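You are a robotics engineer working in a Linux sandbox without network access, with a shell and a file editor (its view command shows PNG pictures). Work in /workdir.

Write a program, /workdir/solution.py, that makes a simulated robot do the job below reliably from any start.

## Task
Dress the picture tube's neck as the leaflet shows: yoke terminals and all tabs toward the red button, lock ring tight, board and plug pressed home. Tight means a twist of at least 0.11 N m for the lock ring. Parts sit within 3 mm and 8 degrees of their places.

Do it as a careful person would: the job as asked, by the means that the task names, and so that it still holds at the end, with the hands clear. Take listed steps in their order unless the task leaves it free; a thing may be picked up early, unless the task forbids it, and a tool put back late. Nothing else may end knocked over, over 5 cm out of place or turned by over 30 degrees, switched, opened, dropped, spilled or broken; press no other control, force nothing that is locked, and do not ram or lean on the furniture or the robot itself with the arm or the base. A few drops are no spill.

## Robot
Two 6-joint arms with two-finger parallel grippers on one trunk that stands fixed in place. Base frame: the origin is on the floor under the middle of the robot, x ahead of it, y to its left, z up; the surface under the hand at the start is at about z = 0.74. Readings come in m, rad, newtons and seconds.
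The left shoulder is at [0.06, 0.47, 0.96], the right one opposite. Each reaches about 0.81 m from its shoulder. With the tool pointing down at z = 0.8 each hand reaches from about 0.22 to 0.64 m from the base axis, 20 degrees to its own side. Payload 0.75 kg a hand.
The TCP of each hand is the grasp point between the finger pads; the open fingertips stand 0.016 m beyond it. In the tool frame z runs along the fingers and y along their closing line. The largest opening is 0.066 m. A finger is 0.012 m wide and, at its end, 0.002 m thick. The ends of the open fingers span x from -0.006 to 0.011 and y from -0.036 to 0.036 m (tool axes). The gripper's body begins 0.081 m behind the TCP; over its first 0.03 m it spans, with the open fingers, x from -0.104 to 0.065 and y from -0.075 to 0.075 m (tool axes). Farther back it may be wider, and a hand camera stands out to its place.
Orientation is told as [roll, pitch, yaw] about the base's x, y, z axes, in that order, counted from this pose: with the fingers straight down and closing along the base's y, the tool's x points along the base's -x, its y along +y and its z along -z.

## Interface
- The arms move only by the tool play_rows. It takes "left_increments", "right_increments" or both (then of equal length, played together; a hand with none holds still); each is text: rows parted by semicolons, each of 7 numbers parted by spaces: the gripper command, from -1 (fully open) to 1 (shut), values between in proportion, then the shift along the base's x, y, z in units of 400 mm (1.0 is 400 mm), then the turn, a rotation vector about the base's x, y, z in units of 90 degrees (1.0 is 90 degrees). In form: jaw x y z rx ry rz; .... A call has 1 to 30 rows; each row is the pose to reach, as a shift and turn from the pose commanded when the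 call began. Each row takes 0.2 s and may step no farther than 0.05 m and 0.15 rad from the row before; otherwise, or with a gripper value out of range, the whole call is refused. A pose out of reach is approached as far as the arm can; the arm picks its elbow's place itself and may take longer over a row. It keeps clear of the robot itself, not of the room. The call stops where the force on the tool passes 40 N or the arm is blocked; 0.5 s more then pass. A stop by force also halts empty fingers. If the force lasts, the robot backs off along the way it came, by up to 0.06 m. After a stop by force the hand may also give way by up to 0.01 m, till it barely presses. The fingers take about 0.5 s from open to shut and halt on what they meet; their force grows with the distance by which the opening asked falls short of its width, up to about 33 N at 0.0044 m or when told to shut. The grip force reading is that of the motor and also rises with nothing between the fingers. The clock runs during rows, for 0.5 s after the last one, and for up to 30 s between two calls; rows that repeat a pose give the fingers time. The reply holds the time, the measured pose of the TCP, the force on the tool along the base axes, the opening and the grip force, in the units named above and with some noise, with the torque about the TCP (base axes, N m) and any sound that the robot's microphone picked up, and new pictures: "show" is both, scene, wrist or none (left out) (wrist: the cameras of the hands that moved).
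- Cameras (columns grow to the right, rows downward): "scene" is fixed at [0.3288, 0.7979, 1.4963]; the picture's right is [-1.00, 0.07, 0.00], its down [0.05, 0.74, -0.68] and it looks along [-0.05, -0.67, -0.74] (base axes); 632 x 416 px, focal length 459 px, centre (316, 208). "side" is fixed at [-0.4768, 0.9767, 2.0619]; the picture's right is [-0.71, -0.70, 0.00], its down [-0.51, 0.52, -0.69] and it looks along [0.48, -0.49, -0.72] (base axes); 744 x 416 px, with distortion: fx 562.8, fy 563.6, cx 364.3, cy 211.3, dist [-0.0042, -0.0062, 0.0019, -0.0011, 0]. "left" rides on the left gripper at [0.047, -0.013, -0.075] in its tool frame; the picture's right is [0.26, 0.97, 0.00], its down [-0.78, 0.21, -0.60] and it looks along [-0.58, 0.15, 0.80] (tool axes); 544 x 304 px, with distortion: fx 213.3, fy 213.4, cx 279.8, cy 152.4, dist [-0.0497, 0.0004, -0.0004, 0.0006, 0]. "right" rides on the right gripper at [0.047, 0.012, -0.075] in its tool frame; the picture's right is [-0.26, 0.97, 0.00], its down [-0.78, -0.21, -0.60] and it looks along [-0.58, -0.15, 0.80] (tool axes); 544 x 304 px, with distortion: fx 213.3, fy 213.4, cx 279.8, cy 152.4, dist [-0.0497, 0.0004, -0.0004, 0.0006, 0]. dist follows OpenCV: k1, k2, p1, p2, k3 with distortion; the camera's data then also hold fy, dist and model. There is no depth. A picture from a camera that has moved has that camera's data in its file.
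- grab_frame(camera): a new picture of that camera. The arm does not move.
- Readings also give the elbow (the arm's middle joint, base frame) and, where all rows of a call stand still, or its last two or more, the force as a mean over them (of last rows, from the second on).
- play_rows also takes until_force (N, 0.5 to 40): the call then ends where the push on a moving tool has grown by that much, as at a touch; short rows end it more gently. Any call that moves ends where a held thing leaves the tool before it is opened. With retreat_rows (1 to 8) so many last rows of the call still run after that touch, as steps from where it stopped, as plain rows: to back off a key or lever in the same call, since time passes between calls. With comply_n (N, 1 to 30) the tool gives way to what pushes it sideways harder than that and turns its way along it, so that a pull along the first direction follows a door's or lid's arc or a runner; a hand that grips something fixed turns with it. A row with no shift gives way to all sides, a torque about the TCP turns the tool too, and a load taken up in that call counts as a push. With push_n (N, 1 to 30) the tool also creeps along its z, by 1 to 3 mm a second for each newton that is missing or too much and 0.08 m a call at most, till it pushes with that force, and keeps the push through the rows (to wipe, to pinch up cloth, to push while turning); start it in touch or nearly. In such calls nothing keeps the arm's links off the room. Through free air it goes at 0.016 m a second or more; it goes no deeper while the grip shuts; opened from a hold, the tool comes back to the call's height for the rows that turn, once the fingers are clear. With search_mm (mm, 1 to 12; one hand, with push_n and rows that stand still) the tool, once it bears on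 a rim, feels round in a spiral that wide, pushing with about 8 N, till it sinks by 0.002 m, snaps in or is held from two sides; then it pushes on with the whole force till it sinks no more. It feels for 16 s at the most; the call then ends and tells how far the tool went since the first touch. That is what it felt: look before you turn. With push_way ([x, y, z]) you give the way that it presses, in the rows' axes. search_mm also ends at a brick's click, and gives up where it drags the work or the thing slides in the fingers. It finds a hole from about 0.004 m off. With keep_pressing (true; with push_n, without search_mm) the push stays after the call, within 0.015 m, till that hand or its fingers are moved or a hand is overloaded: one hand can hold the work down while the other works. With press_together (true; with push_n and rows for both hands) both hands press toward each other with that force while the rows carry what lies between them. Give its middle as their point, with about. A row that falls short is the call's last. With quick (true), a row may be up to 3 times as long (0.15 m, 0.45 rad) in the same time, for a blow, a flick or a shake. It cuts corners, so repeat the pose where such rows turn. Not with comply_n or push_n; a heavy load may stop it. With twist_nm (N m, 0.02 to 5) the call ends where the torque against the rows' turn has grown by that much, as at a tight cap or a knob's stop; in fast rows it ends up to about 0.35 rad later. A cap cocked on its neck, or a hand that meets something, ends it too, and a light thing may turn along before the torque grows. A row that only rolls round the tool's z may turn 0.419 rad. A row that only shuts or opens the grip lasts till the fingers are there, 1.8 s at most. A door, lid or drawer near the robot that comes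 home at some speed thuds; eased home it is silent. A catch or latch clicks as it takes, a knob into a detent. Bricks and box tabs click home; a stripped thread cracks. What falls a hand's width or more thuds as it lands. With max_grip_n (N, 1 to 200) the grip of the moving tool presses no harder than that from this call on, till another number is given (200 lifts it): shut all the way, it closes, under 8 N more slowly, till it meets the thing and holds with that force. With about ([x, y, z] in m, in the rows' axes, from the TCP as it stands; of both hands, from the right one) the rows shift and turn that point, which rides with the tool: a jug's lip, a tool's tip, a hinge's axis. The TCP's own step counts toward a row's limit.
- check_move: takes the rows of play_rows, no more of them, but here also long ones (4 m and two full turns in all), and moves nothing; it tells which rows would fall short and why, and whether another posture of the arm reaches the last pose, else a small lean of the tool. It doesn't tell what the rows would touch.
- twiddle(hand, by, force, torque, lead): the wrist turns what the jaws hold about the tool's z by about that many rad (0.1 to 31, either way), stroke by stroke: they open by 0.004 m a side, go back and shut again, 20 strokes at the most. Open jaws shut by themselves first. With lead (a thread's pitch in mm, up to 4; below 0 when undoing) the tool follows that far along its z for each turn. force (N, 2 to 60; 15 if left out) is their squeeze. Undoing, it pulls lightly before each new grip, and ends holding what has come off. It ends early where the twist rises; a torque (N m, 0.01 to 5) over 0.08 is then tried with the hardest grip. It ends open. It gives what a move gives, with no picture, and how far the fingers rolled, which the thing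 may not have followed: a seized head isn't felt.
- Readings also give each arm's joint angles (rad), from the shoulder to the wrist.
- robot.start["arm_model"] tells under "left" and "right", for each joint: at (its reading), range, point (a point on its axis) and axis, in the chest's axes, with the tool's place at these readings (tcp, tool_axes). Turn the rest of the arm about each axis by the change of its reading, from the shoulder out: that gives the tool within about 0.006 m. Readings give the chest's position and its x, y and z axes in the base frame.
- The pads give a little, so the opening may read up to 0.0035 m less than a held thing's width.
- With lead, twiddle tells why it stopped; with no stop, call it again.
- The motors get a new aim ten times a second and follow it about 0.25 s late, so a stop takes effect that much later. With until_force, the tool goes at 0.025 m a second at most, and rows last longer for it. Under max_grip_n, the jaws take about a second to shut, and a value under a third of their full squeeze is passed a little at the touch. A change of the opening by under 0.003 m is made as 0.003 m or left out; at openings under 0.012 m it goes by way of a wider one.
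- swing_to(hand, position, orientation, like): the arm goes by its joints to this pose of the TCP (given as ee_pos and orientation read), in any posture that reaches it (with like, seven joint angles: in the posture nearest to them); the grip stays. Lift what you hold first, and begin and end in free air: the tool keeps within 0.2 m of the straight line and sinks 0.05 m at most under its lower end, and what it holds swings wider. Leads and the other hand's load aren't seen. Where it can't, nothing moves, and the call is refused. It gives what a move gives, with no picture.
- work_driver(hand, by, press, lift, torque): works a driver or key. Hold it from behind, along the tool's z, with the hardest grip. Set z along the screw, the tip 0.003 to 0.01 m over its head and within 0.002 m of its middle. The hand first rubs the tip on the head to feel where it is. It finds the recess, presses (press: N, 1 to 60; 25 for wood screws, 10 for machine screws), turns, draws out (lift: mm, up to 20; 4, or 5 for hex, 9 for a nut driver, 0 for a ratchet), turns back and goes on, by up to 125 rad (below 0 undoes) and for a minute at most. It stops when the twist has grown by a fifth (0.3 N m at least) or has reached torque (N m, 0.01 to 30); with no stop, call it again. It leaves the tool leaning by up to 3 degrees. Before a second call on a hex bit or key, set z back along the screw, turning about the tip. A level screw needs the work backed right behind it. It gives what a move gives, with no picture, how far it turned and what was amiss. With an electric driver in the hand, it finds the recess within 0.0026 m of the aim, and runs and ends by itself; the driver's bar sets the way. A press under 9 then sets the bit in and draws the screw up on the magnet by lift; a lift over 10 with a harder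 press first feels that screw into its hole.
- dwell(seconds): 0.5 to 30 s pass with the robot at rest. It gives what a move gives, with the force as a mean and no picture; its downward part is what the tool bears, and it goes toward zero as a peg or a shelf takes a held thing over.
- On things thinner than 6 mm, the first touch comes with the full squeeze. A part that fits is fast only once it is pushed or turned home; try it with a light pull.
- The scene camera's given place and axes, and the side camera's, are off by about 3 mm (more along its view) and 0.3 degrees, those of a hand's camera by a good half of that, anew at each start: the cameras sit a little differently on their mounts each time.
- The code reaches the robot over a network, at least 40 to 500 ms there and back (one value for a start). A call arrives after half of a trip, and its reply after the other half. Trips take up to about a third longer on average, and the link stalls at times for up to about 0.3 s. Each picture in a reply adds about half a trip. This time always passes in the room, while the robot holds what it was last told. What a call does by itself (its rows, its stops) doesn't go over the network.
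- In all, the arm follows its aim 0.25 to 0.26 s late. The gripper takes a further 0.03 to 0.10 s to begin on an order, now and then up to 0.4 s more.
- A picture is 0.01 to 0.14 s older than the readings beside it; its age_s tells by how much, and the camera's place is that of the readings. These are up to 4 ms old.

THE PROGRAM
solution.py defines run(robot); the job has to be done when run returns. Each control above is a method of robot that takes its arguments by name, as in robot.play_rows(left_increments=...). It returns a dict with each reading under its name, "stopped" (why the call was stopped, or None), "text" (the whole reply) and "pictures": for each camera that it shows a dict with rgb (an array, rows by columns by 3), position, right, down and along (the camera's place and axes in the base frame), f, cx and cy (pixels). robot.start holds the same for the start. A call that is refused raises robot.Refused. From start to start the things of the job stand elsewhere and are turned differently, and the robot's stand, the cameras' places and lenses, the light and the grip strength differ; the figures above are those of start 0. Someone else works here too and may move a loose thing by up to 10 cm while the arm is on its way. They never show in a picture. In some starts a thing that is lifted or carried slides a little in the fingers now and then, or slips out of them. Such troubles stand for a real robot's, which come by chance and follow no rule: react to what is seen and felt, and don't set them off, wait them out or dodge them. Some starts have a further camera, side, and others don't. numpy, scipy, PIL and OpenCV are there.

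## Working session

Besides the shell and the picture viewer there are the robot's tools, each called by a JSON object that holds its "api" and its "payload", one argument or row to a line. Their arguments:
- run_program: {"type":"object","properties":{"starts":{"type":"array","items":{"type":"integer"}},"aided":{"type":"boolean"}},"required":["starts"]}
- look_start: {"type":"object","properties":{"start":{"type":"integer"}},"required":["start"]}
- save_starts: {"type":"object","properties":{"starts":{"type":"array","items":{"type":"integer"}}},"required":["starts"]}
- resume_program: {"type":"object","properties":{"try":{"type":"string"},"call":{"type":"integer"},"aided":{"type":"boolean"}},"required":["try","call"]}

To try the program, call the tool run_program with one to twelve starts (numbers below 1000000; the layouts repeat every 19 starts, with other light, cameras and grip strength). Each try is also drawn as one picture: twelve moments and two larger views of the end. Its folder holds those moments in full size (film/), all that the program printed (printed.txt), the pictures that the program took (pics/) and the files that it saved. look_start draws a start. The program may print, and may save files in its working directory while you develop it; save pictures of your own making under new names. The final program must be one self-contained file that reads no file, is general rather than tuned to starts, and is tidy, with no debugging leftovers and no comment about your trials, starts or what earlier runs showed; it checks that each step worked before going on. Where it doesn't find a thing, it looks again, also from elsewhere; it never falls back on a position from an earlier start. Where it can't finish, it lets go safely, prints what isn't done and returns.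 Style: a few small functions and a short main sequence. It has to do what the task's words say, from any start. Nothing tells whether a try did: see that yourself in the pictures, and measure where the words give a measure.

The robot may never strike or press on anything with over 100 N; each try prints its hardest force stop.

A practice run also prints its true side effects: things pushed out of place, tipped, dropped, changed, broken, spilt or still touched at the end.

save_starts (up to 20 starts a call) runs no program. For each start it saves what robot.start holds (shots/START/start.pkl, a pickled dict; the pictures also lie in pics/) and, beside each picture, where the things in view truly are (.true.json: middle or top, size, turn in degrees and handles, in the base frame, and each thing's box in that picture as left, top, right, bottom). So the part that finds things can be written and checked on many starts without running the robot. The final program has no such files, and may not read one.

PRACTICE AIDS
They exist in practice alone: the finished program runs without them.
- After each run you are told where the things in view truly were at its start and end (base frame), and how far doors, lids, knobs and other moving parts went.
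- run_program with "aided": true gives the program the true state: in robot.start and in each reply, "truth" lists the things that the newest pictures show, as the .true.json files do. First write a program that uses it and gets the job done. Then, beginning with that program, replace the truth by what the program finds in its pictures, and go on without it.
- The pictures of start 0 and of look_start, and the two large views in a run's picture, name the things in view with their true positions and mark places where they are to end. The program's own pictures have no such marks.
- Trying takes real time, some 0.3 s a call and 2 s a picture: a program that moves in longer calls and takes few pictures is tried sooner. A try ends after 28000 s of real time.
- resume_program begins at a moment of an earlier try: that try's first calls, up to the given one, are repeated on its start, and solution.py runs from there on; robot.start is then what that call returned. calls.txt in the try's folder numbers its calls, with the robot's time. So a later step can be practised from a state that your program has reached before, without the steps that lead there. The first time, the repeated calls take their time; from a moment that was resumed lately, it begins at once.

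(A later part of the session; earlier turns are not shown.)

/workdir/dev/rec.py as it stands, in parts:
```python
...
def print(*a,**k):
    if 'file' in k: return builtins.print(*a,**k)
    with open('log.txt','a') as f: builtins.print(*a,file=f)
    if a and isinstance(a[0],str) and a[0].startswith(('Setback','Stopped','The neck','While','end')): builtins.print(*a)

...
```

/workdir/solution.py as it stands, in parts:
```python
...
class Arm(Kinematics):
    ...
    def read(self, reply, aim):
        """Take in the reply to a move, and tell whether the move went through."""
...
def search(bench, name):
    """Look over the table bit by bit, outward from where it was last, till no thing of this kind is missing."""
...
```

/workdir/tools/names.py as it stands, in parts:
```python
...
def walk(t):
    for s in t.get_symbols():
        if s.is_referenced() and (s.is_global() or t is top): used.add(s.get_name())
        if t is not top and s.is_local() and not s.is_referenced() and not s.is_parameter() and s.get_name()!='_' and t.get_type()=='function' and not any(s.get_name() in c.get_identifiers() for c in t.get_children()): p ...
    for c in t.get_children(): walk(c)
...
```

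{"api": "run_program", "payload": {
  "starts": [293,294,295,296,297,298,299,300,301,302,303,304]
}}

```text
start 293: the program ran to its end; ended at 1568 s after 836 calls; force stops 0; side effects: none; picture: runs/071_start293/film.png
truly, at the start (base frame, m): rubber cushion middle [0.285, 0.16, 0.759], turned -90.0 degrees; deflection yoke middle [0.384, 0.19, 0.791], turned -45.0 degrees; magnet ring middle [0.365, -0.31, 0.758], turned -90.0 degrees; magnet ring middle [0.29, 0.24, 0.758], turned 90.0 degrees; spacer ring middle [0.37, 0.315, 0.757], turned -90.0 degrees; magnet ring middle [0.28, -0.235, 0.758], turned -90.0 degrees; magnet ring middle [0.28, 0.315, 0.758], turned -90.0 degrees; spacer ring middle [0.285, -0.16, 0.757], turned -90.0 degrees; magnet ring middle [0.29, -0.31, 0.758], turned 90.0 degrees; magnet ring middle [0.365, -0.235, 0.758], turned -90.0 degrees; lock ring middle [0.37, -0.16, 0.754], turned -90.0 degrees; neck board middle [0.455, -0.18, 0.76], turned -90.0 degrees; spark gap plug middle [0.404, -0.335, 0.754], turned 92.0 degrees; picture tube middle [0.375, 0.0, 0.841], turned -90.0 degrees; tube job board middle [0.44, 0.0, 0.752], turned -90.0 degrees; tube leaflet middle [0.601, 0.0, 0.881], turned -90.0 degrees
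truly, at the end (base frame, m): rubber cushion middle [0.375, 0.0, 0.821], turned 44.0 degrees; deflection yoke middle [0.371, -0.001, 0.867], turned -89.0 degrees; magnet ring middle [0.369, -0.001, 0.868], turned -89.0 degrees; magnet ring middle [0.369, -0.001, 0.864], turned -89.0 degrees; spacer ring middle [0.373, 0.0, 0.882], turned 179.0 degrees; magnet ring middle [0.368, -0.001, 0.875], turned -90.0 degrees; magnet ring middle [0.368, -0.001, 0.879], turned -91.0 degrees; spacer ring middle [0.374, -0.001, 0.871], turned 91.0 degrees; magnet ring middle [0.369, -0.001, 0.886], turned -91.0 degrees; magnet ring middle [0.369, -0.001, 0.89], turned -91.0 degrees; lock ring middle [0.374, -0.001, 0.898], turned 57.0 degrees; neck board middle [0.374, -0.001, 0.935], turned -90.0 degrees; spark gap plug middle [0.374, -0.001, 0.951], turned 90.0 degrees; pocket torch middle [0.285, -0.685, 0.787], turned -86.0 degrees; valve carton middle [0.215, -0.685, 0.778], turned -86.0 degrees
Setback: the right arm does not get to its place.
The neck is dressed.

start 294: the program ran to its end; ended at 1364 s after 781 calls; force stops 0; side effects: none; picture: runs/071_start294/film.png
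truly, at the start (base frame, m): rubber cushion middle [0.285, 0.16, 0.759], turned -90.0 degrees; deflection yoke middle [0.369, 0.166, 0.791], turned 81.0 degrees; magnet ring middle [0.365, -0.31, 0.758], turned -90.0 degrees; magnet ring middle [0.29, 0.24, 0.758], turned 90.0 degrees; spacer ring middle [0.37, 0.315, 0.757], turned -90.0 degrees; magnet ring middle [0.28, -0.235, 0.758], turned -90.0 degrees; magnet ring middle [0.28, 0.315, 0.758], turned -90.0 degrees; spacer ring middle [0.285, -0.16, 0.757], turned -90.0 degrees; magnet ring middle [0.29, -0.31, 0.758], turned 90.0 degrees; magnet ring middle [0.365, -0.235, 0.758], turned -90.0 degrees; lock ring middle [0.257, -0.051, 0.754], turned -167.0 degrees; neck board middle [0.454, -0.212, 0.76], turned 73.0 degrees; spark gap plug middle [0.331, -0.366, 0.751], turned 0.0 degrees; picture tube middle [0.375, 0.0, 0.841], turned -90.0 degrees; tube job board middle [0.44, 0.0, 0.752], turned -90.0 degrees; tube leaflet middle [0.601, 0.0, 0.881], turned -90.0 degrees
truly, at the end (base frame, m): rubber cushion middle [0.376, 0.0, 0.821], turned -154.0 degrees; deflection yoke middle [0.372, -0.001, 0.867], turned -90.0 degrees; magnet ring middle [0.37, 0.0, 0.864], turned -90.0 degrees; magnet ring middle [0.37, 0.0, 0.868], turned -90.0 degrees; spacer ring middle [0.376, 0.0, 0.882], turned 180.0 degrees; magnet ring middle [0.371, 0.0, 0.875], turned -90.0 degrees; magnet ring middle [0.37, 0.0, 0.879], turned -90.0 degrees; spacer ring middle [0.374, -0.001, 0.871], turned 90.0 degrees; magnet ring middle [0.37, 0.0, 0.89], turned -91.0 degrees; magnet ring middle [0.37, 0.0, 0.886], turned -91.0 degrees; lock ring middle [0.375, -0.001, 0.898], turned 42.0 degrees; neck board middle [0.375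, 0.0, 0.935], turned -91.0 degrees; spark gap plug middle [0.375, 0.0, 0.952], turned 89.0 degrees; pocket torch middle [0.285, -0.685, 0.787], turned -86.0 degrees; valve carton middle [0.215, -0.685, 0.778], turned -86.0 degrees
The neck is dressed.

start 295: the program ran to its end; ended at 1364 s after 781 calls; force stops 0; side effects: none; picture: runs/071_start295/film.png
truly, at the start (base frame, m): rubber cushion middle [0.285, 0.16, 0.759], turned -90.0 degrees; deflection yoke middle [0.375, 0.221, 0.791], turned 67.0 degrees; magnet ring middle [0.365, -0.31, 0.758], turned -90.0 degrees; magnet ring middle [0.29, 0.24, 0.758], turned 90.0 degrees; spacer ring middle [0.37, 0.315, 0.757], turned -90.0 degrees; magnet ring middle [0.28, -0.235, 0.758], turned -90.0 degrees; magnet ring middle [0.28, 0.315, 0.758], turned -90.0 degrees; spacer ring middle [0.285, -0.16, 0.757], turned -90.0 degrees; magnet ring middle [0.29, -0.31, 0.758], turned 90.0 degrees; magnet ring middle [0.365, -0.235, 0.758], turned -90.0 degrees; lock ring middle [0.261, -0.033, 0.754], turned 171.0 degrees; neck board middle [0.455, -0.18, 0.76], turned -90.0 degrees; spark gap plug middle [0.247, -0.367, 0.752], turned 42.0 degrees; picture tube middle [0.375, 0.0, 0.841], turned -90.0 degrees; tube job board middle [0.44, 0.0, 0.752], turned -90.0 degrees; tube leaflet middle [0.601, 0.0, 0.881], turned -90.0 degrees
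truly, at the end (base frame, m): rubber cushion middle [0.375, -0.002, 0.821], turned 31.0 degrees; deflection yoke middle [0.373, -0.001, 0.867], turned -91.0 degrees; magnet ring middle [0.37, -0.001, 0.864], turned -91.0 degrees; magnet ring middle [0.37, -0.001, 0.868], turned -91.0 degrees; spacer ring middle [0.375, -0.001, 0.882], turned 179.0 degrees; magnet ring middle [0.37, -0.001, 0.875], turned -90.0 degrees; magnet ring middle [0.37, -0.001, 0.879], turned -91.0 degrees; spacer ring middle [0.375, -0.001, 0.871], turned 87.0 degrees; magnet ring middle [0.37, -0.001, 0.886], turned -90.0 degrees; magnet ring middle [0.369, -0.001, 0.89], turned -94.0 degrees; lock ring middle [0.375, -0.001, 0.898], turned 82.0 degrees; neck board middle [0.375, 0.0, 0.935], turned -90.0 degrees; spark gap plug middle [0.375, 0.0, 0.952], turned 90.0 degrees; pocket torch middle [0.285, -0.685, 0.787], turned -86.0 degrees; valve carton middle [0.215, -0.685, 0.778], turned -86.0 degrees
The neck is dressed.

start 296: the program ran to its end; ended at 1496 s after 843 calls; force stops 0; side effects: none; picture: runs/071_start296/film.png
truly, at the start (base frame, m): rubber cushion middle [0.235, 0.21, 0.759], turned -90.0 degrees; deflection yoke middle [0.337, 0.293, 0.791], turned -121.0 degrees; magnet ring middle [0.315, -0.26, 0.758], turned -90.0 degrees; magnet ring middle [0.24, 0.29, 0.758], turned 90.0 degrees; spacer ring middle [0.32, 0.365, 0.757], turned -90.0 degrees; magnet ring middle [0.23, -0.185, 0.758], turned -90.0 degrees; magnet ring middle [0.23, 0.365, 0.758], turned -90.0 degrees; spacer ring middle [0.235, -0.11, 0.757], turned -90.0 degrees; magnet ring middle [0.24, -0.26, 0.758], turned 90.0 degrees; magnet ring middle [0.315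, -0.185, 0.758], turned -90.0 degrees; lock ring middle [0.311, -0.086, 0.754], turned 165.0 degrees; neck board middle [0.405, -0.13, 0.76], turned -90.0 degrees; spark gap plug middle [0.28, -0.29, 0.754], turned 40.0 degrees; picture tube middle [0.325, 0.05, 0.841], turned -90.0 degrees; tube job board middle [0.39, 0.05, 0.752], turned -90.0 degrees; tube leaflet middle [0.551, 0.05, 0.881], turned -90.0 degrees
truly, at the end (base frame, m): rubber cushion middle [0.324, 0.05, 0.821], turned 78.0 degrees; deflection yoke middle [0.322, 0.05, 0.867], turned -90.0 degrees; magnet ring middle [0.319, 0.051, 0.868], turned -90.0 degrees; magnet ring middle [0.319, 0.05, 0.864], turned -90.0 degrees; spacer ring middle [0.325, 0.051, 0.871], turned 90.0 degrees; magnet ring middle [0.319, 0.051, 0.879], turned -92.0 degrees; magnet ring middle [0.319, 0.051, 0.875], turned -90.0 degrees; spacer ring middle [0.325, 0.051, 0.882], turned 134.0 degrees; magnet ring middle [0.319, 0.051, 0.89], turned -93.0 degrees; magnet ring middle [0.32, 0.051, 0.886], turned -92.0 degrees; lock ring middle [0.324, 0.05, 0.898], turned 20.0 degrees; neck board middle [0.325, 0.05, 0.935], turned -90.0 degrees; spark gap plug middle [0.325, 0.05, 0.951], turned 90.0 degrees; pocket torch middle [0.235, -0.635, 0.787], turned -86.0 degrees; valve carton middle [0.165, -0.635, 0.778], turned -86.0 degrees; screen cloth middle [0.443, -0.736, 0.76], its own corners [[0.327, -0.691, 0.741], [0.374, -0.81, 0.741], [0.508, -0.753, 0.741], [0.454, -0.635, 0.741]], 20% lying open
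The neck is dressed.

start 297: the program ran to its end; ended at 2124 s after 1045 calls; force stops 0; side effects: none; picture: runs/071_start297/film.png
truly, at the start (base frame, m): rubber cushion middle [0.285, 0.06, 0.759], turned -90.0 degrees; deflection yoke middle [0.424, 0.104, 0.791], turned -83.0 degrees; magnet ring middle [0.365, -0.41, 0.758], turned -90.0 degrees; magnet ring middle [0.29, 0.14, 0.758], turned 90.0 degrees; spacer ring middle [0.37, 0.215, 0.757], turned -90.0 degrees; magnet ring middle [0.28, -0.335, 0.758], turned -90.0 degrees; magnet ring middle [0.28, 0.215, 0.758], turned -90.0 degrees; spacer ring middle [0.285, -0.26, 0.757], turned -90.0 degrees; magnet ring middle [0.29, -0.41, 0.758], turned 90.0 degrees; magnet ring middle [0.365, -0.335, 0.758], turned -90.0 degrees; lock ring middle [0.346, -0.238, 0.754], turned 103.0 degrees; neck board middle [0.432, -0.3, 0.76], turned 95.0 degrees; spark gap plug middle [0.25, -0.363, 0.754], turned -85.0 degrees; picture tube middle [0.375, -0.1, 0.841], turned -90.0 degrees; tube job board middle [0.44, -0.1, 0.752], turned -90.0 degrees; tube leaflet middle [0.601, -0.1, 0.881], turned -90.0 degrees
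truly, at the end (base frame, m): rubber cushion middle [0.376, -0.1, 0.821], turned -52.0 degrees; deflection yoke middle [0.372, -0.1, 0.867], turned -90.0 degrees; magnet ring middle [0.369, -0.1, 0.864], turned -90.0 degrees; magnet ring middle [0.37, -0.1, 0.868], turned -90.0 degrees; spacer ring middle [0.375, -0.1, 0.882], turned -2.0 degrees; magnet ring middle [0.369, -0.1, 0.875], turned -91.0 degrees; magnet ring middle [0.369, -0.1, 0.879], turned -92.0 degrees; spacer ring middle [0.375, -0.1, 0.871], turned 90.0 degrees; magnet ring middle [0.37, -0.1, 0.886], turned -93.0 degrees; magnet ring middle [0.37, -0.1, 0.89], turned -93.0 degrees; lock ring middle [0.375, -0.1, 0.898], turned -110.0 degrees; neck board middle [0.375, -0.1, 0.935], turned -90.0 degrees; spark gap plug middle [0.375, -0.1, 0.952], turned 90.0 degrees; pocket torch middle [0.285, -0.785, 0.787], turned -86.0 degrees; valve carton middle [0.215, -0.785, 0.778], turned -86.0 degrees
Setback: the plug does not go on.
The neck is dressed.

start 298: the program ran to its end; ended at 1429 s after 755 calls; force stops 0; side effects: none; picture: runs/071_start298/film.png
truly, at the start (base frame, m): rubber cushion middle [0.285, 0.16, 0.759], turned -90.0 degrees; deflection yoke middle [0.443, 0.318, 0.791], turned -173.0 degrees; magnet ring middle [0.365, -0.31, 0.758], turned -90.0 degrees; magnet ring middle [0.29, 0.24, 0.758], turned 90.0 degrees; spacer ring middle [0.37, 0.315, 0.757], turned -90.0 degrees; magnet ring middle [0.28, -0.235, 0.758], turned -90.0 degrees; magnet ring middle [0.28, 0.315, 0.758], turned -90.0 degrees; spacer ring middle [0.285, -0.16, 0.757], turned -90.0 degrees; magnet ring middle [0.29, -0.31, 0.758], turned 90.0 degrees; magnet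 ring middle [0.365, -0.235, 0.758], turned -90.0 degrees; lock ring middle [0.254, -0.098, 0.754], turned 118.0 degrees; neck board middle [0.438, -0.168, 0.76], turned 153.0 degrees; spark gap plug middle [0.475, -0.359, 0.754], turned -176.0 degrees; picture tube middle [0.375, 0.0, 0.841], turned -90.0 degrees; tube job board middle [0.44, 0.0, 0.752], turned -90.0 degrees; tube leaflet middle [0.601, 0.0, 0.881], turned -90.0 degrees
truly, at the end (base frame, m): rubber cushion middle [0.376, 0.0, 0.821], turned -48.0 degrees; deflection yoke middle [0.372, 0.0, 0.867], turned -88.0 degrees; magnet ring middle [0.37, 0.0, 0.868], turned -87.0 degrees; magnet ring middle [0.37, 0.0, 0.864], turned -87.0 degrees; spacer ring middle [0.374, 0.001, 0.882], turned -179.0 degrees; magnet ring middle [0.369, 0.0, 0.875], turned -88.0 degrees; magnet ring middle [0.369, 0.001, 0.879], turned -88.0 degrees; spacer ring middle [0.375, 0.0, 0.871], turned 109.0 degrees; magnet ring middle [0.369, 0.001, 0.886], turned -89.0 degrees; magnet ring middle [0.369, 0.001, 0.89], turned -89.0 degrees; lock ring middle [0.375, 0.0, 0.898], turned -58.0 degrees; neck board middle [0.375, 0.0, 0.935], turned -89.0 degrees; spark gap plug middle [0.375, 0.0, 0.952], turned 91.0 degrees; pocket torch middle [0.285, -0.685, 0.787], turned -86.0 degrees; valve carton middle [0.215, -0.685, 0.778], turned -86.0 degrees
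The neck is dressed.

start 299: the program ran to its end; ended at 1786 s after 919 calls; force stops 0; side effects: none; picture: runs/071_start299/film.png
truly, at the start (base frame, m): rubber cushion middle [0.335, 0.31, 0.759], turned -90.0 degrees; deflection yoke middle [0.433, 0.378, 0.791], turned 81.0 degrees; magnet ring middle [0.415, -0.16, 0.758], turned -90.0 degrees; magnet ring middle [0.34, 0.39, 0.758], turned 90.0 degrees; spacer ring middle [0.42, 0.465, 0.757], turned -90.0 degrees; magnet ring middle [0.33, -0.085, 0.758], turned -90.0 degrees; magnet ring middle [0.33, 0.465, 0.758], turned -90.0 degrees; spacer ring middle [0.335, -0.01, 0.757], turned -90.0 degrees; magnet ring middle [0.34, -0.16, 0.758], turned 90.0 degrees; magnet ring middle [0.415, -0.085, 0.758], turned -90.0 degrees; lock ring middle [0.561, -0.096, 0.754], turned 6.0 degrees; neck board middle [0.464, 0.003, 0.76], turned -169.0 degrees; spark gap plug middle [0.378, -0.221, 0.75], turned -138.0 degrees; picture tube middle [0.425, 0.15, 0.841], turned -90.0 degrees; tube job board middle [0.49, 0.15, 0.752], turned -90.0 degrees; tube leaflet middle [0.651, 0.15, 0.881], turned -90.0 degrees
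truly, at the end (base frame, m): rubber cushion middle [0.424, 0.15, 0.821], turned 165.0 degrees; deflection yoke middle [0.422, 0.15, 0.867], turned -88.0 degrees; magnet ring middle [0.419, 0.149, 0.868], turned -87.0 degrees; magnet ring middle [0.419, 0.149, 0.864], turned -87.0 degrees; spacer ring middle [0.424, 0.149, 0.871], turned 93.0 degrees; magnet ring middle [0.419, 0.149, 0.879], turned -88.0 degrees; magnet ring middle [0.419, 0.149, 0.875], turned -87.0 degrees; spacer ring middle [0.424, 0.149, 0.882], turned 92.0 degrees; magnet ring middle [0.42, 0.149, 0.89], turned -89.0 degrees; magnet ring middle [0.42, 0.149, 0.886], turned -89.0 degrees; lock ring middle [0.424, 0.15, 0.898], turned -31.0 degrees; neck board middle [0.425, 0.15, 0.935], turned -90.0 degrees; spark gap plug middle [0.425, 0.15, 0.951], turned 90.0 degrees; pocket torch middle [0.335, -0.535, 0.787], turned -86.0 degrees; valve carton middle [0.265, -0.535, 0.778], turned -86.0 degrees
The neck is dressed.

start 300: the program ran to its end; ended at 1581 s after 920 calls; force stops 0; side effects: none; picture: runs/071_start300/film.png
truly, at the start (base frame, m): rubber cushion middle [0.335, 0.26, 0.759], turned -90.0 degrees; deflection yoke middle [0.494, 0.428, 0.791], turned 145.0 degrees; magnet ring middle [0.415, -0.21, 0.758], turned -90.0 degrees; magnet ring middle [0.34, 0.34, 0.758], turned 90.0 degrees; spacer ring middle [0.42, 0.415, 0.757], turned -90.0 degrees; magnet ring middle [0.33, -0.135, 0.758], turned -90.0 degrees; magnet ring middle [0.33, 0.415, 0.758], turned -90.0 degrees; spacer ring middle [0.335, -0.06, 0.757], turned -90.0 degrees; magnet ring middle [0.34, -0.21, 0.758], turned 90.0 degrees; magnet ring middle [0.415, -0.135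, 0.758], turned -90.0 degrees; lock ring middle [0.42, -0.06, 0.754], turned -90.0 degrees; neck board middle [0.505, -0.08, 0.76], turned -90.0 degrees; spark gap plug middle [0.498, -0.247, 0.754], turned -120.0 degrees; picture tube middle [0.425, 0.1, 0.841], turned -90.0 degrees; tube job board middle [0.49, 0.1, 0.752], turned -90.0 degrees; tube leaflet middle [0.651, 0.1, 0.881], turned -90.0 degrees
truly, at the end (base frame, m): rubber cushion middle [0.426, 0.099, 0.821], turned 87.0 degrees; deflection yoke middle [0.423, 0.1, 0.867], turned -89.0 degrees; magnet ring middle [0.42, 0.1, 0.868], turned -88.0 degrees; magnet ring middle [0.42, 0.1, 0.864], turned -88.0 degrees; spacer ring middle [0.425, 0.1, 0.871], turned 108.0 degrees; magnet ring middle [0.42, 0.1, 0.879], turned -89.0 degrees; magnet ring middle [0.421, 0.1, 0.875], turned -88.0 degrees; spacer ring middle [0.425, 0.099, 0.882], turned 105.0 degrees; magnet ring middle [0.421, 0.099, 0.886], turned -91.0 degrees; magnet ring middle [0.421, 0.099, 0.89], turned -92.0 degrees; lock ring middle [0.426, 0.1, 0.898], turned -172.0 degrees; neck board middle [0.425, 0.1, 0.935], turned -89.0 degrees; spark gap plug middle [0.425, 0.101, 0.952], turned 91.0 degrees; pocket torch middle [0.335, -0.585, 0.787], turned -86.0 degrees; valve carton middle [0.265, -0.585, 0.778], turned -86.0 degrees
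The neck is dressed.

start 301: the program ran to its end; ended at 1534 s after 771 calls; force stops 0; side effects: none; picture: runs/071_start301/film.png
truly, at the start (base frame, m): rubber cushion middle [0.285, 0.16, 0.759], turned -90.0 degrees; deflection yoke middle [0.442, 0.261, 0.791], turned -11.0 degrees; magnet ring middle [0.365, -0.31, 0.758], turned -90.0 degrees; magnet ring middle [0.29, 0.24, 0.758], turned 90.0 degrees; spacer ring middle [0.37, 0.315, 0.757], turned -90.0 degrees; magnet ring middle [0.28, -0.235, 0.758], turned -90.0 degrees; magnet ring middle [0.28, 0.315, 0.758], turned -90.0 degrees; spacer ring middle [0.285, -0.16, 0.757], turned -90.0 degrees; magnet ring middle [0.29, -0.31, 0.758], turned 90.0 degrees; magnet ring middle [0.365, -0.235, 0.758], turned -90.0 degrees; lock ring middle [0.37, -0.16, 0.754], turned -90.0 degrees; neck board middle [0.459, -0.202, 0.76], turned 159.0 degrees; spark gap plug middle [0.34, -0.38, 0.746], turned -165.0 degrees; picture tube middle [0.375, 0.0, 0.841], turned -90.0 degrees; tube job board middle [0.44, 0.0, 0.752], turned -90.0 degrees; tube leaflet middle [0.601, 0.0, 0.881], turned -90.0 degrees
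truly, at the end (base frame, m): rubber cushion middle [0.376, -0.001, 0.821], turned 87.0 degrees; deflection yoke middle [0.373, -0.001, 0.867], turned -87.0 degrees; magnet ring middle [0.371, -0.001, 0.864], turned -89.0 degrees; magnet ring middle [0.371, -0.001, 0.868], turned -89.0 degrees; spacer ring middle [0.375, -0.001, 0.882], turned 31.0 degrees; magnet ring middle [0.371, -0.001, 0.875], turned -89.0 degrees; magnet ring middle [0.37, -0.001, 0.879], turned -89.0 degrees; magnet ring middle [0.37, -0.001, 0.89], turned -87.0 degrees; magnet ring middle [0.369, -0.001, 0.886], turned -90.0 degrees; lock ring middle [0.375, -0.001, 0.898], turned -60.0 degrees; neck board middle [0.375, 0.0, 0.935], turned -90.0 degrees; spark gap plug middle [0.375, 0.0, 0.951], turned 91.0 degrees; pocket torch middle [0.285, -0.685, 0.787], turned -86.0 degrees; valve carton middle [0.215, -0.685, 0.778], turned -86.0 degrees
The neck is dressed.

start 302: the program ran to its end; ended at 1688 s after 950 calls; force stops 0; side effects: none; picture: runs/071_start302/film.png
truly, at the start (base frame, m): rubber cushion middle [0.335, 0.31, 0.759], turned -90.0 degrees; deflection yoke middle [0.441, 0.365, 0.791], turned -92.0 degrees; magnet ring middle [0.415, -0.16, 0.758], turned -90.0 degrees; magnet ring middle [0.34, 0.39, 0.758], turned 90.0 degrees; spacer ring middle [0.42, 0.465, 0.757], turned -90.0 degrees; magnet ring middle [0.33, -0.085, 0.758], turned -90.0 degrees; magnet ring middle [0.33, 0.465, 0.758], turned -90.0 degrees; spacer ring middle [0.335, -0.01, 0.757], turned -90.0 degrees; magnet ring middle [0.34, -0.16, 0.758], turned 90.0 degrees; magnet ring middle [0.415, -0.085, 0.758], turned -90.0 degrees; lock ring middle [0.433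, -0.019, 0.754], turned -109.0 degrees; neck board middle [0.505, -0.03, 0.76], turned -90.0 degrees; spark gap plug middle [0.471, -0.181, 0.754], turned 49.0 degrees; picture tube middle [0.425, 0.15, 0.841], turned -90.0 degrees; tube job board middle [0.49, 0.15, 0.752], turned -90.0 degrees; tube leaflet middle [0.651, 0.15, 0.881], turned -90.0 degrees
truly, at the end (base frame, m): rubber cushion middle [0.425, 0.151, 0.821], turned 125.0 degrees; deflection yoke middle [0.422, 0.15, 0.867], turned -90.0 degrees; magnet ring middle [0.42, 0.149, 0.868], turned -89.0 degrees; magnet ring middle [0.42, 0.15, 0.864], turned -90.0 degrees; spacer ring middle [0.425, 0.149, 0.882], turned 88.0 degrees; magnet ring middle [0.419, 0.15, 0.879], turned -92.0 degrees; magnet ring middle [0.419, 0.149, 0.875], turned -92.0 degrees; spacer ring middle [0.424, 0.15, 0.871], turned 90.0 degrees; magnet ring middle [0.419, 0.15, 0.89], turned -92.0 degrees; magnet ring middle [0.419, 0.15, 0.886], turned -92.0 degrees; lock ring middle [0.424, 0.15, 0.898], turned 101.0 degrees; neck board middle [0.425, 0.15, 0.935], turned -90.0 degrees; spark gap plug middle [0.425, 0.15, 0.952], turned 90.0 degrees; pocket torch middle [0.335, -0.535, 0.787], turned -86.0 degrees; valve carton middle [0.265, -0.535, 0.778], turned -86.0 degrees; screen cloth middle [0.543, -0.636, 0.76], its own corners [[0.427, -0.591, 0.741], [0.474, -0.71, 0.741], [0.608, -0.653, 0.741], [0.554, -0.535, 0.741]], 20% lying open
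The neck is dressed.

start 303: the program ran to its end; ended at 1511 s after 788 calls; force stops 0; side effects: none; picture: runs/071_start303/film.png
truly, at the start (base frame, m): rubber cushion middle [0.285, 0.16, 0.759], turned -90.0 degrees; deflection yoke middle [0.402, 0.201, 0.791], turned 54.0 degrees; magnet ring middle [0.365, -0.31, 0.758], turned -90.0 degrees; magnet ring middle [0.29, 0.24, 0.758], turned 90.0 degrees; spacer ring middle [0.37, 0.315, 0.757], turned -90.0 degrees; magnet ring middle [0.28, -0.235, 0.758], turned -90.0 degrees; magnet ring middle [0.28, 0.315, 0.758], turned -90.0 degrees; spacer ring middle [0.285, -0.16, 0.757], turned -90.0 degrees; magnet ring middle [0.29, -0.31, 0.758], turned 90.0 degrees; magnet ring middle [0.365, -0.235, 0.758], turned -90.0 degrees; lock ring middle [0.393, -0.163, 0.754], turned 165.0 degrees; neck board middle [0.455, -0.18, 0.76], turned -90.0 degrees; spark gap plug middle [0.268, -0.285, 0.758], turned -156.0 degrees; picture tube middle [0.375, 0.0, 0.841], turned -90.0 degrees; tube job board middle [0.44, 0.0, 0.752], turned -90.0 degrees; tube leaflet middle [0.601, 0.0, 0.881], turned -90.0 degrees
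truly, at the end (base frame, m): rubber cushion middle [0.375, -0.001, 0.821], turned 102.0 degrees; deflection yoke middle [0.372, -0.001, 0.867], turned -88.0 degrees; magnet ring middle [0.369, -0.001, 0.864], turned -88.0 degrees; magnet ring middle [0.37, -0.001, 0.868], turned -88.0 degrees; spacer ring middle [0.375, 0.0, 0.882], turned 132.0 degrees; magnet ring middle [0.369, -0.001, 0.879], turned -89.0 degrees; magnet ring middle [0.369, -0.001, 0.875], turned -89.0 degrees; spacer ring middle [0.375, -0.001, 0.871], turned 92.0 degrees; magnet ring middle [0.37, 0.0, 0.89], turned -90.0 degrees; magnet ring middle [0.37, 0.0, 0.886], turned -90.0 degrees; lock ring middle [0.374, 0.0, 0.898], turned -179.0 degrees; neck board middle [0.375, 0.0, 0.935], turned -90.0 degrees; spark gap plug middle [0.375, 0.0, 0.951], turned 90.0 degrees; pocket torch middle [0.285, -0.685, 0.787], turned -86.0 degrees; valve carton middle [0.215, -0.685, 0.778], turned -86.0 degrees
Setback: the yellow ring has slipped out of the fingers.
The neck is dressed.

start 304: the program ran to its end; ended at 1625 s after 852 calls; force stops 0; side effects: none; picture: runs/071_start304/film.png
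truly, at the start (base frame, m): rubber cushion middle [0.335, 0.31, 0.759], turned -90.0 degrees; deflection yoke middle [0.467, 0.372, 0.791], turned -158.0 degrees; magnet ring middle [0.415, -0.16, 0.758], turned -90.0 degrees; magnet ring middle [0.34, 0.39, 0.758], turned 90.0 degrees; spacer ring middle [0.42, 0.465, 0.757], turned -90.0 degrees; magnet ring middle [0.33, -0.085, 0.758], turned -90.0 degrees; magnet ring middle [0.33, 0.465, 0.758], turned -90.0 degrees; spacer ring middle [0.335, -0.01, 0.757], turned -90.0 degrees; magnet ring middle [0.34, -0.16, 0.758], turned 90.0 degrees; magnet ring middle [0.415, -0.085, 0.758], turned -90.0 degrees; lock ring middle [0.436, 0.011, 0.754], turned -136.0 degrees; neck board middle [0.505, -0.03, 0.76], turned -90.0 degrees; spark gap plug middle [0.378, -0.146, 0.754], turned 138.0 degrees; picture tube middle [0.425, 0.15, 0.841], turned -90.0 degrees; tube job board middle [0.49, 0.15, 0.752], turned -90.0 degrees; tube leaflet middle [0.651, 0.15, 0.881], turned -90.0 degrees
truly, at the end (base frame, m): rubber cushion middle [0.425, 0.15, 0.821], turned 135.0 degrees; deflection yoke middle [0.422, 0.15, 0.867], turned -88.0 degrees; magnet ring middle [0.419, 0.15, 0.868], turned -92.0 degrees; magnet ring middle [0.419, 0.15, 0.864], turned -88.0 degrees; spacer ring middle [0.425, 0.15, 0.871], turned 88.0 degrees; magnet ring middle [0.42, 0.151, 0.879], turned -91.0 degrees; magnet ring middle [0.419, 0.15, 0.875], turned -92.0 degrees; spacer ring middle [0.424, 0.15, 0.882], turned 104.0 degrees; magnet ring middle [0.42, 0.15, 0.89], turned -89.0 degrees; magnet ring middle [0.42, 0.15, 0.886], turned -89.0 degrees; lock ring middle [0.425, 0.15, 0.898], turned 27.0 degrees; neck board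 middle [0.425, 0.15, 0.935], turned -89.0 degrees; spark gap plug middle [0.425, 0.149, 0.951], turned 91.0 degrees; pocket torch middle [0.335, -0.535, 0.787], turned -86.0 degrees; valve carton middle [0.265, -0.535, 0.778], turned -86.0 degrees
Setback: the red ring has slipped out of the fingers.
The neck is dressed.
```

```bash
cd /workdir; for d in $(ls -d runs/069_start* | head -5); do echo == $d; grep -E '^ *(stroke|tight)' $d/log.txt | cut -c1-200 | tail -9; done
```

```text
== runs/069_start255
   stroke 166 False rolled 119 [-4.8, -8.4, 0.2] [0.11, -0.15, -0.07] 0.0396 tip 896.6 [('defl', [0.372, 0.0, 0.867], -90.0, 0), ('lock', [0.374, -0.001, 0.898], -73.0, 0)]
   stroke 7 True rolled 6 [-4.8, -8.0, 13.3] [0.03, 0.06, 0.12] 0.0401 tip 897.4 [('defl', [0.372, 0.0, 0.867], -91.0, 0), ('lock', [0.375, 0.0, 0.898], -74.0, 0)]
   stroke 7 True rolled 6 [5.4, 7.6, 16.2] [-0.18, 0.16, 0.18] 0.0403 tip 896.5 [('defl', [0.372, 0.0, 0.867], -91.0, 0), ('lock', [0.375, 0.0, 0.898], -75.0, 0)]
   stroke 7 True rolled 6 [-3.2, -3.6, 12.8] [0.03, 0.1, 0.18] 0.0398 tip 895.3 [('defl', [0.372, 0.0, 0.867], -90.0, 0), ('lock', [0.375, 0.0, 0.898], -75.0, 0)]
   stroke 166 False rolled 3 [-5.0, -7.5, -0.5] [0.2, -0.13, -0.09] 0.0396 tip 898.1 [('defl', [0.373, 0.0, 0.867], -89.0, 0), ('lock', [0.375, 0.0, 0.898], -75.0, 0)]
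   stroke 7 True rolled 6 [5.7, 7.7, 15.4] [-0.05, 0.07, 0.31] 0.0408 tip 896.5 [('defl', [0.372, -0.001, 0.867], -93.0, 0), ('lock', [0.375, -0.001, 0.898], -80.0, 0)]
   tight 0.0 3.7744424441341455 [   3.22    4.98    4.17    3.78    2.56    3.41 -101.15    3.16    2.95  134.81] [17, 2, 2, 0, 0, 0, 0, 0, 0, 0, 0, 0] [('defl', [0.372, -0.001, 0.867], -93.0, 0)]
   stroke -6 True rolled -5 [5.5, 11.2, 8.6] [-0.12, 0.0, -0.26] 0.0406 tip 901.2 [('defl', [0.372, -0.001, 0.867], -88.0, 0), ('lock', [0.375, -0.001, 0.898], -75.0, 0)]
   tight -1.3663975898041691 -1.591746270536898 [  -2.08   -0.38   -1.2    -1.59   -2.8    -1.95 -106.51   -2.2    -2.41  134.81] [17, 2, 2, 0, 0, 0, 0, 0, 0, 0, 0, 1] [('defl', [0.372, -0.001, 0.867]
== runs/069_start264
   stroke 166 False rolled 5 [4.1, -2.0, 0.6] [0.09, 0.12, -0.14] 0.0397 tip 898.3 [('defl', [0.423, 0.15, 0.867], -93.0, 0), ('lock', [0.425, 0.149, 0.898], 98.0, 0)]
   stroke 7 True rolled 6 [-2.4, 0.9, 12.2] [-0.1, -0.11, 0.14] 0.0406 tip 897.6 [('defl', [0.423, 0.15, 0.867], -93.0, 0), ('lock', [0.425, 0.15, 0.898], 98.0, 0)]
   stroke 7 True rolled 6 [1.4, -0.9, 13.2] [0.02, 0.02, 0.15] 0.0406 tip 898.6 [('defl', [0.423, 0.15, 0.867], -94.0, 0), ('lock', [0.425, 0.15, 0.898], 97.0, 0)]
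   stroke 7 True rolled 6 [4.1, -3.5, 15.3] [-0.07, 0.15, 0.27] 0.0406 tip 899.2 [('defl', [0.422, 0.15, 0.867], -98.0, 0), ('lock', [0.424, 0.15, 0.898], 92.0, 0)]
   stroke 166 False rolled 16 [2.3, -2.8, 1.2] [0.09, 0.06, -0.2] 0.0397 tip 896.5 [('defl', [0.423, 0.15, 0.867], -104.0, 0), ('lock', [0.425, 0.149, 0.898], 86.0, 0)]
   stroke 7 True rolled 6 [-0.2, 0.0, 15.8] [-0.11, 0.2, 0.37] 0.0397 tip 899.2 [('defl', [0.423, 0.15, 0.867], -108.0, 0), ('lock', [0.425, 0.149, 0.898], 81.0, 0)]
   tight 0.0 18.150749430210517 [ 17.31  17.34  19.78  18.09  18.89  16.54  18.12  17.37  17.44 -45.07] [17, 3, 2, 0, 0, 0, 0, 0, 0, 0, 0, 0] [('defl', [0.423, 0.15, 0.867], -107.0, 0)]
   stroke -20 True rolled -19 [2.4, -1.6, 5.4] [0.12, 0.06, -0.22] 0.041 tip 899.6 [('defl', [0.422, 0.15, 0.867], -89.0, 0), ('lock', [0.424, 0.15, 0.898], 101.0, 0)]
   tight -1.1415607489568824 -0.07169656351768611 [ -0.56  -0.88   1.55  -0.13   0.67  -1.68  -0.1   -0.85  -0.78 -45.14] [17, 3, 2, 0, 0, 0, 0, 0, 0, 0, 0, 1] [('defl', [0.422, 0.15, 0.867], -89.0, 0
== runs/069_start265
   stroke 166 True rolled 166 [-1.4, -2.9, 12.4] [-0.08, 0.04, 0.14] 0.0408 tip 897.7 [('defl', [0.373, 0.0, 0.867], -90.0, 0), ('lock', [0.375, 0.0, 0.899], 104.0, 0)]
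   stroke 166 True rolled 166 [-1.6, -2.2, 12.5] [0.04, -0.08, 0.11] 0.0398 tip 896.2 [('defl', [0.373, 0.0, 0.867], -91.0, 0), ('lock', [0.375, 0.0, 0.898], -59.0, 0)]
   stroke 166 False rolled 105 [-8.9, -13.6, -0.3] [0.09, -0.11, -0.12] 0.0408 tip 898.9 [('defl', [0.373, 0.0, 0.867], -90.0, 0), ('lock', [0.375, 0.0, 0.898], -164.0, 0)]
   stroke 7 True rolled 6 [-2.0, -4.6, 12.3] [-0.15, -0.1, 0.27] 0.0408 tip 899.0 [('defl', [0.373, 0.0, 0.867], -91.0, 0), ('lock', [0.375, 0.0, 0.898], -167.0, 0)]
   stroke 7 True rolled 6 [-3.9, -6.9, 12.5] [0.1, -0.09, 0.27] 0.041 tip 897.2 [('defl', [0.372, 0.0, 0.867], -92.0, 0), ('lock', [0.374, 0.0, 0.898], -170.0, 0)]
   stroke 7 True rolled 6 [-4.5, -7.8, 7.6] [0.11, -0.07, 0.31] 0.0407 tip 899.1 [('defl', [0.372, 0.0, 0.867], -98.0, 0), ('lock', [0.375, -0.001, 0.898], -176.0, 0)]
   tight 0.0 8.14760662277664 [  8.47   8.64   8.4   -6.06   8.43   8.04 -35.99   8.32   7.66 135.04] [17, 2, 2, 0, 0, 0, 0, 0, 0, 0, 0, 0] [('defl', [0.372, 0.0, 0.867], -98.0, 0)]
   stroke -10 True rolled -9 [5.4, 7.9, 7.4] [-0.12, 0.02, -0.2] 0.0408 tip 899.4 [('defl', [0.372, -0.001, 0.867], -90.0, 0), ('lock', [0.375, -0.001, 0.898], -168.0, 0)]
   tight -1.350475218370728 -0.048177975937888695 [  0.25   0.44   0.2  -14.25   0.23  -0.15 -44.19   0.13  -0.54 134.98] [16, 2, 2, 0, 0, 0, 0, 0, 0, 0, 0, 1] [('defl', [0.372, -0.001, 0.867], -90.0,
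== runs/069_start266
   stroke 166 True rolled 165 [1.0, -0.7, 13.6] [0.04, -0.3, 0.11] 0.0396 tip 898.7 [('defl', [0.423, 0.15, 0.867], -92.0, 0), ('lock', [0.425, 0.15, 0.901], -93.0, 0)]
   stroke 166 True rolled 166 [3.6, -2.1, 14.4] [0.14, -0.05, 0.13] 0.0409 tip 898.0 [('defl', [0.423, 0.15, 0.867], -92.0, 0), ('lock', [0.426, 0.15, 0.9], 101.0, 0)]
   stroke 166 True rolled 166 [-0.4, 1.1, 11.0] [-0.07, -0.3, 0.13] 0.0396 tip 897.7 [('defl', [0.423, 0.15, 0.867], -93.0, 0), ('lock', [0.425, 0.15, 0.899], -64.0, 0)]
   stroke 166 True rolled 165 [3.0, -3.9, 15.1] [0.03, 0.09, 0.17] 0.0409 tip 898.1 [('defl', [0.423, 0.15, 0.867], -93.0, 0), ('lock', [0.425, 0.15, 0.898], 130.0, 0)]
   stroke 166 False rolled 96 [3.6, -3.5, 3.0] [0.18, 0.1, -0.13] 0.0396 tip 899.5 [('defl', [0.422, 0.15, 0.867], -93.0, 0), ('lock', [0.425, 0.15, 0.898], 35.0, 0)]
   stroke 7 True rolled 6 [2.2, -2.4, 16.4] [0.05, 0.23, 0.34] 0.0406 tip 900.1 [('defl', [0.422, 0.15, 0.867], -96.0, 0), ('lock', [0.425, 0.15, 0.898], 29.0, 0)]
   tight -1.1102230246251565e-13 5.157714647270196 [ 6.54  4.59  6.12  5.89  3.76  4.91 -9.29  6.17  5.78 -0.05] [17, 2, 2, 0, 0, 0, 0, 0, 0, 0, 0, 0] [('defl', [0.422, 0.15, 0.867], -96.0, 0)]
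   stroke -7 True rolled -6 [1.8, -1.2, 5.7] [-0.04, 0.02, -0.22] 0.0406 tip 900.0 [('defl', [0.422, 0.15, 0.867], -90.0, 0), ('lock', [0.424, 0.15, 0.898], 35.0, 0)]
   tight -1.960779380572375 -0.38022851806290636 [  0.96  -0.89   0.64   0.41  -1.72  -0.57 -14.77   0.69   0.3   -0.02] [17, 2, 2, 0, 0, 0, 0, 0, 0, 0, 0, 1] [('defl', [0.422, 0.15, 0.867], -90.0, 0)
== runs/069_start267
   stroke 166 True rolled 166 [-1.6, 1.0, 13.1] [0.02, -0.17, 0.09] 0.0407 tip 897.8 [('defl', [0.423, 0.1, 0.867], -91.0, 0), ('lock', [0.425, 0.1, 0.9], -117.0, 0)]
   stroke 166 True rolled 166 [-1.1, 1.1, 10.6] [0.01, -0.05, 0.12] 0.0398 tip 897.7 [('defl', [0.423, 0.1, 0.867], -91.0, 0), ('lock', [0.425, 0.1, 0.899], 79.0, 0)]
   stroke 166 True rolled 166 [-3.0, 2.4, 10.3] [-0.16, -0.23, 0.14] 0.0407 tip 898.0 [('defl', [0.423, 0.1, 0.867], -91.0, 0), ('lock', [0.425, 0.1, 0.898], -87.0, 0)]
   stroke 166 False rolled 104 [0.1, -0.1, 0.8] [-0.03, -0.02, -0.17] 0.0396 tip 896.3 [('defl', [0.422, 0.1, 0.867], -90.0, 0), ('lock', [0.425, 0.1, 0.898], 174.0, 0)]
   stroke 7 True rolled 6 [-3.9, 3.8, 11.3] [-0.08, -0.25, 0.26] 0.0398 tip 898.3 [('defl', [0.422, 0.1, 0.867], -93.0, 0), ('lock', [0.425, 0.1, 0.898], 169.0, 0)]
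   stroke 7 True rolled 6 [-6.4, 4.6, 13.2] [-0.05, -0.17, 0.32] 0.0396 tip 898.0 [('defl', [0.422, 0.101, 0.867], -96.0, 0), ('lock', [0.425, 0.1, 0.898], 164.0, 0)]
   tight -0.610830287764208 7.248303187645693 [  6.58   8.24   6.57  -8.22   6.25   6.74 -83.22   7.23   6.77 -89.83] [17, 1, 2, 0, 0, 0, 0, 0, 0, 0, 0, 1] [('defl', [0.422, 0.101, 0.867], -96.0, 0)]
   stroke -9 True rolled -9 [-0.5, -0.8, 3.3] [-0.07, 0.07, -0.15] 0.0398 tip 898.6 [('defl', [0.422, 0.1, 0.867], -89.0, 0), ('lock', [0.424, 0.1, 0.898], 172.0, 0)]
   tight -0.2740728457683028 0.08073149868116335 [ -0.53   1.08  -0.59 -15.39  -0.92  -0.43 -90.39   0.06  -0.4  -89.86] [17, 1, 2, 0, 0, 0, 0, 0, 0, 0, 0, 2] [('defl', [0.422, 0.1, 0.867], -89.0, 0)]
```

View /workdir/runs/071_start301/film/11_1534s.png

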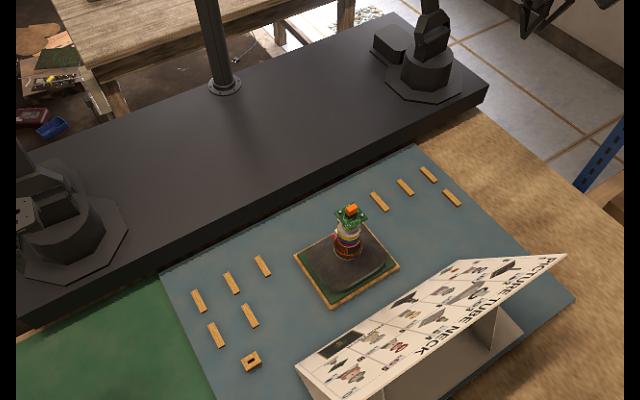

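```bash
cd /workdir; cmp solution.py runs/071_start304/solution.py && echo same; python3 - <<'E'
import ast,re,tokenize,io
src=open('solution.py').read(); t=ast.parse(src)
# unused locals / args / top-level names
for f in ast.walk(t):
    if isinstance(f,ast.FunctionDef):
        st={n.id for n in ast.walk(f) if isinstance(n,ast.Name) and isinstance(n.ctx,ast.Store)}|{a.arg for a in f.args.args}
        ld={n.id for n in ast.walk(f) if isinstance(n,ast.Name) and isinstance(n.ctx,ast.Load)}
        u=st-ld-{'_','self'}
        if u: print('unused',f.name,u)
loads={n.id for n in ast.walk(t) if isinstance(n,ast.Name) and isinstance(n.ctx,ast.Load)}|{n.attr for n in ast.walk(t) if isinstance(n,ast.Attribute) and isinstance(n.ctx,ast.Load)}
defs={n.name for n in ast.walk(t) if isinstance(n,(ast.FunctionDef,ast.ClassDef))}|{n.id for s in t.body if isinstance(s,ast.Assign) for n in ast.walk(s) if isinstance(n,ast.Name) and isinstance(n.ctx,ast.Store)}|{n.attr for n in ast.walk(t) if isinstance(n,ast.Attribute) and isinstance(n.ctx,ast.Store)}
print('never read',sorted(defs-loads))
txt=[k.string for k in tokenize.generate_tokens(io.StringIO(src).readline) if k.type in (tokenize.COMMENT,tokenize.STRING)]
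for s in txt:
    if re.search(r'trial|\bruns?\b|earlier|\bstarts?\b|debug|TODO|truth|aided|tuned|showed',s,re.I): print('TXT',s[:140])
print('longest functions',sorted(((f.end_lineno-f.lineno+1,f.name) for f in ast.walk(t) if isinstance(f,ast.FunctionDef)),reverse=True)[:5])
E
grep -nE '\b(os|sys|pickle|json|imread|imwrite|np\.load|np\.save)\b' solution.py; for d in runs/07[01]_start*; do grep -H Setback $d/printed.txt; done | sed 's/runs\///; s/\/printed.txt//'
```

```text
same
unused edges {'eye'}
never read ['run']
TXT """Start afresh at another pose."""
TXT """Start the held part on what it fits on. Where it catches, draw back and aim again, at last nearer and farther."""
longest functions [(37, 'fit'), (28, 'thread_on'), (28, 'route'), (27, 'identify'), (26, 'take')]
070_start281:Setback: the yoke has slipped out of the fingers.
070_start281:Setback: the left arm does not get to its place.
070_start282:Setback: the cushion has slipped out of the fingers.
070_start283:Setback: the cushion has slipped out of the fingers.
070_start284:Setback: the cushion has slipped out of the fingers.
070_start284:Setback: the plug does not go on.
070_start285:Setback: the right arm does not get to its place.
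070_start287:Setback: the fingers did not close on the plug.
070_start290:Setback: the yellow ring is not seen to sit right.
070_start290:Setback: no way is found to bring the yellow ring to the neck.
071_start293:Setback: the right arm does not get to its place.
071_start297:Setback: the plug does not go on.
071_start303:Setback: the yellow ring has slipped out of the fingers.
071_start304:Setback: the red ring has slipped out of the fingers.
```

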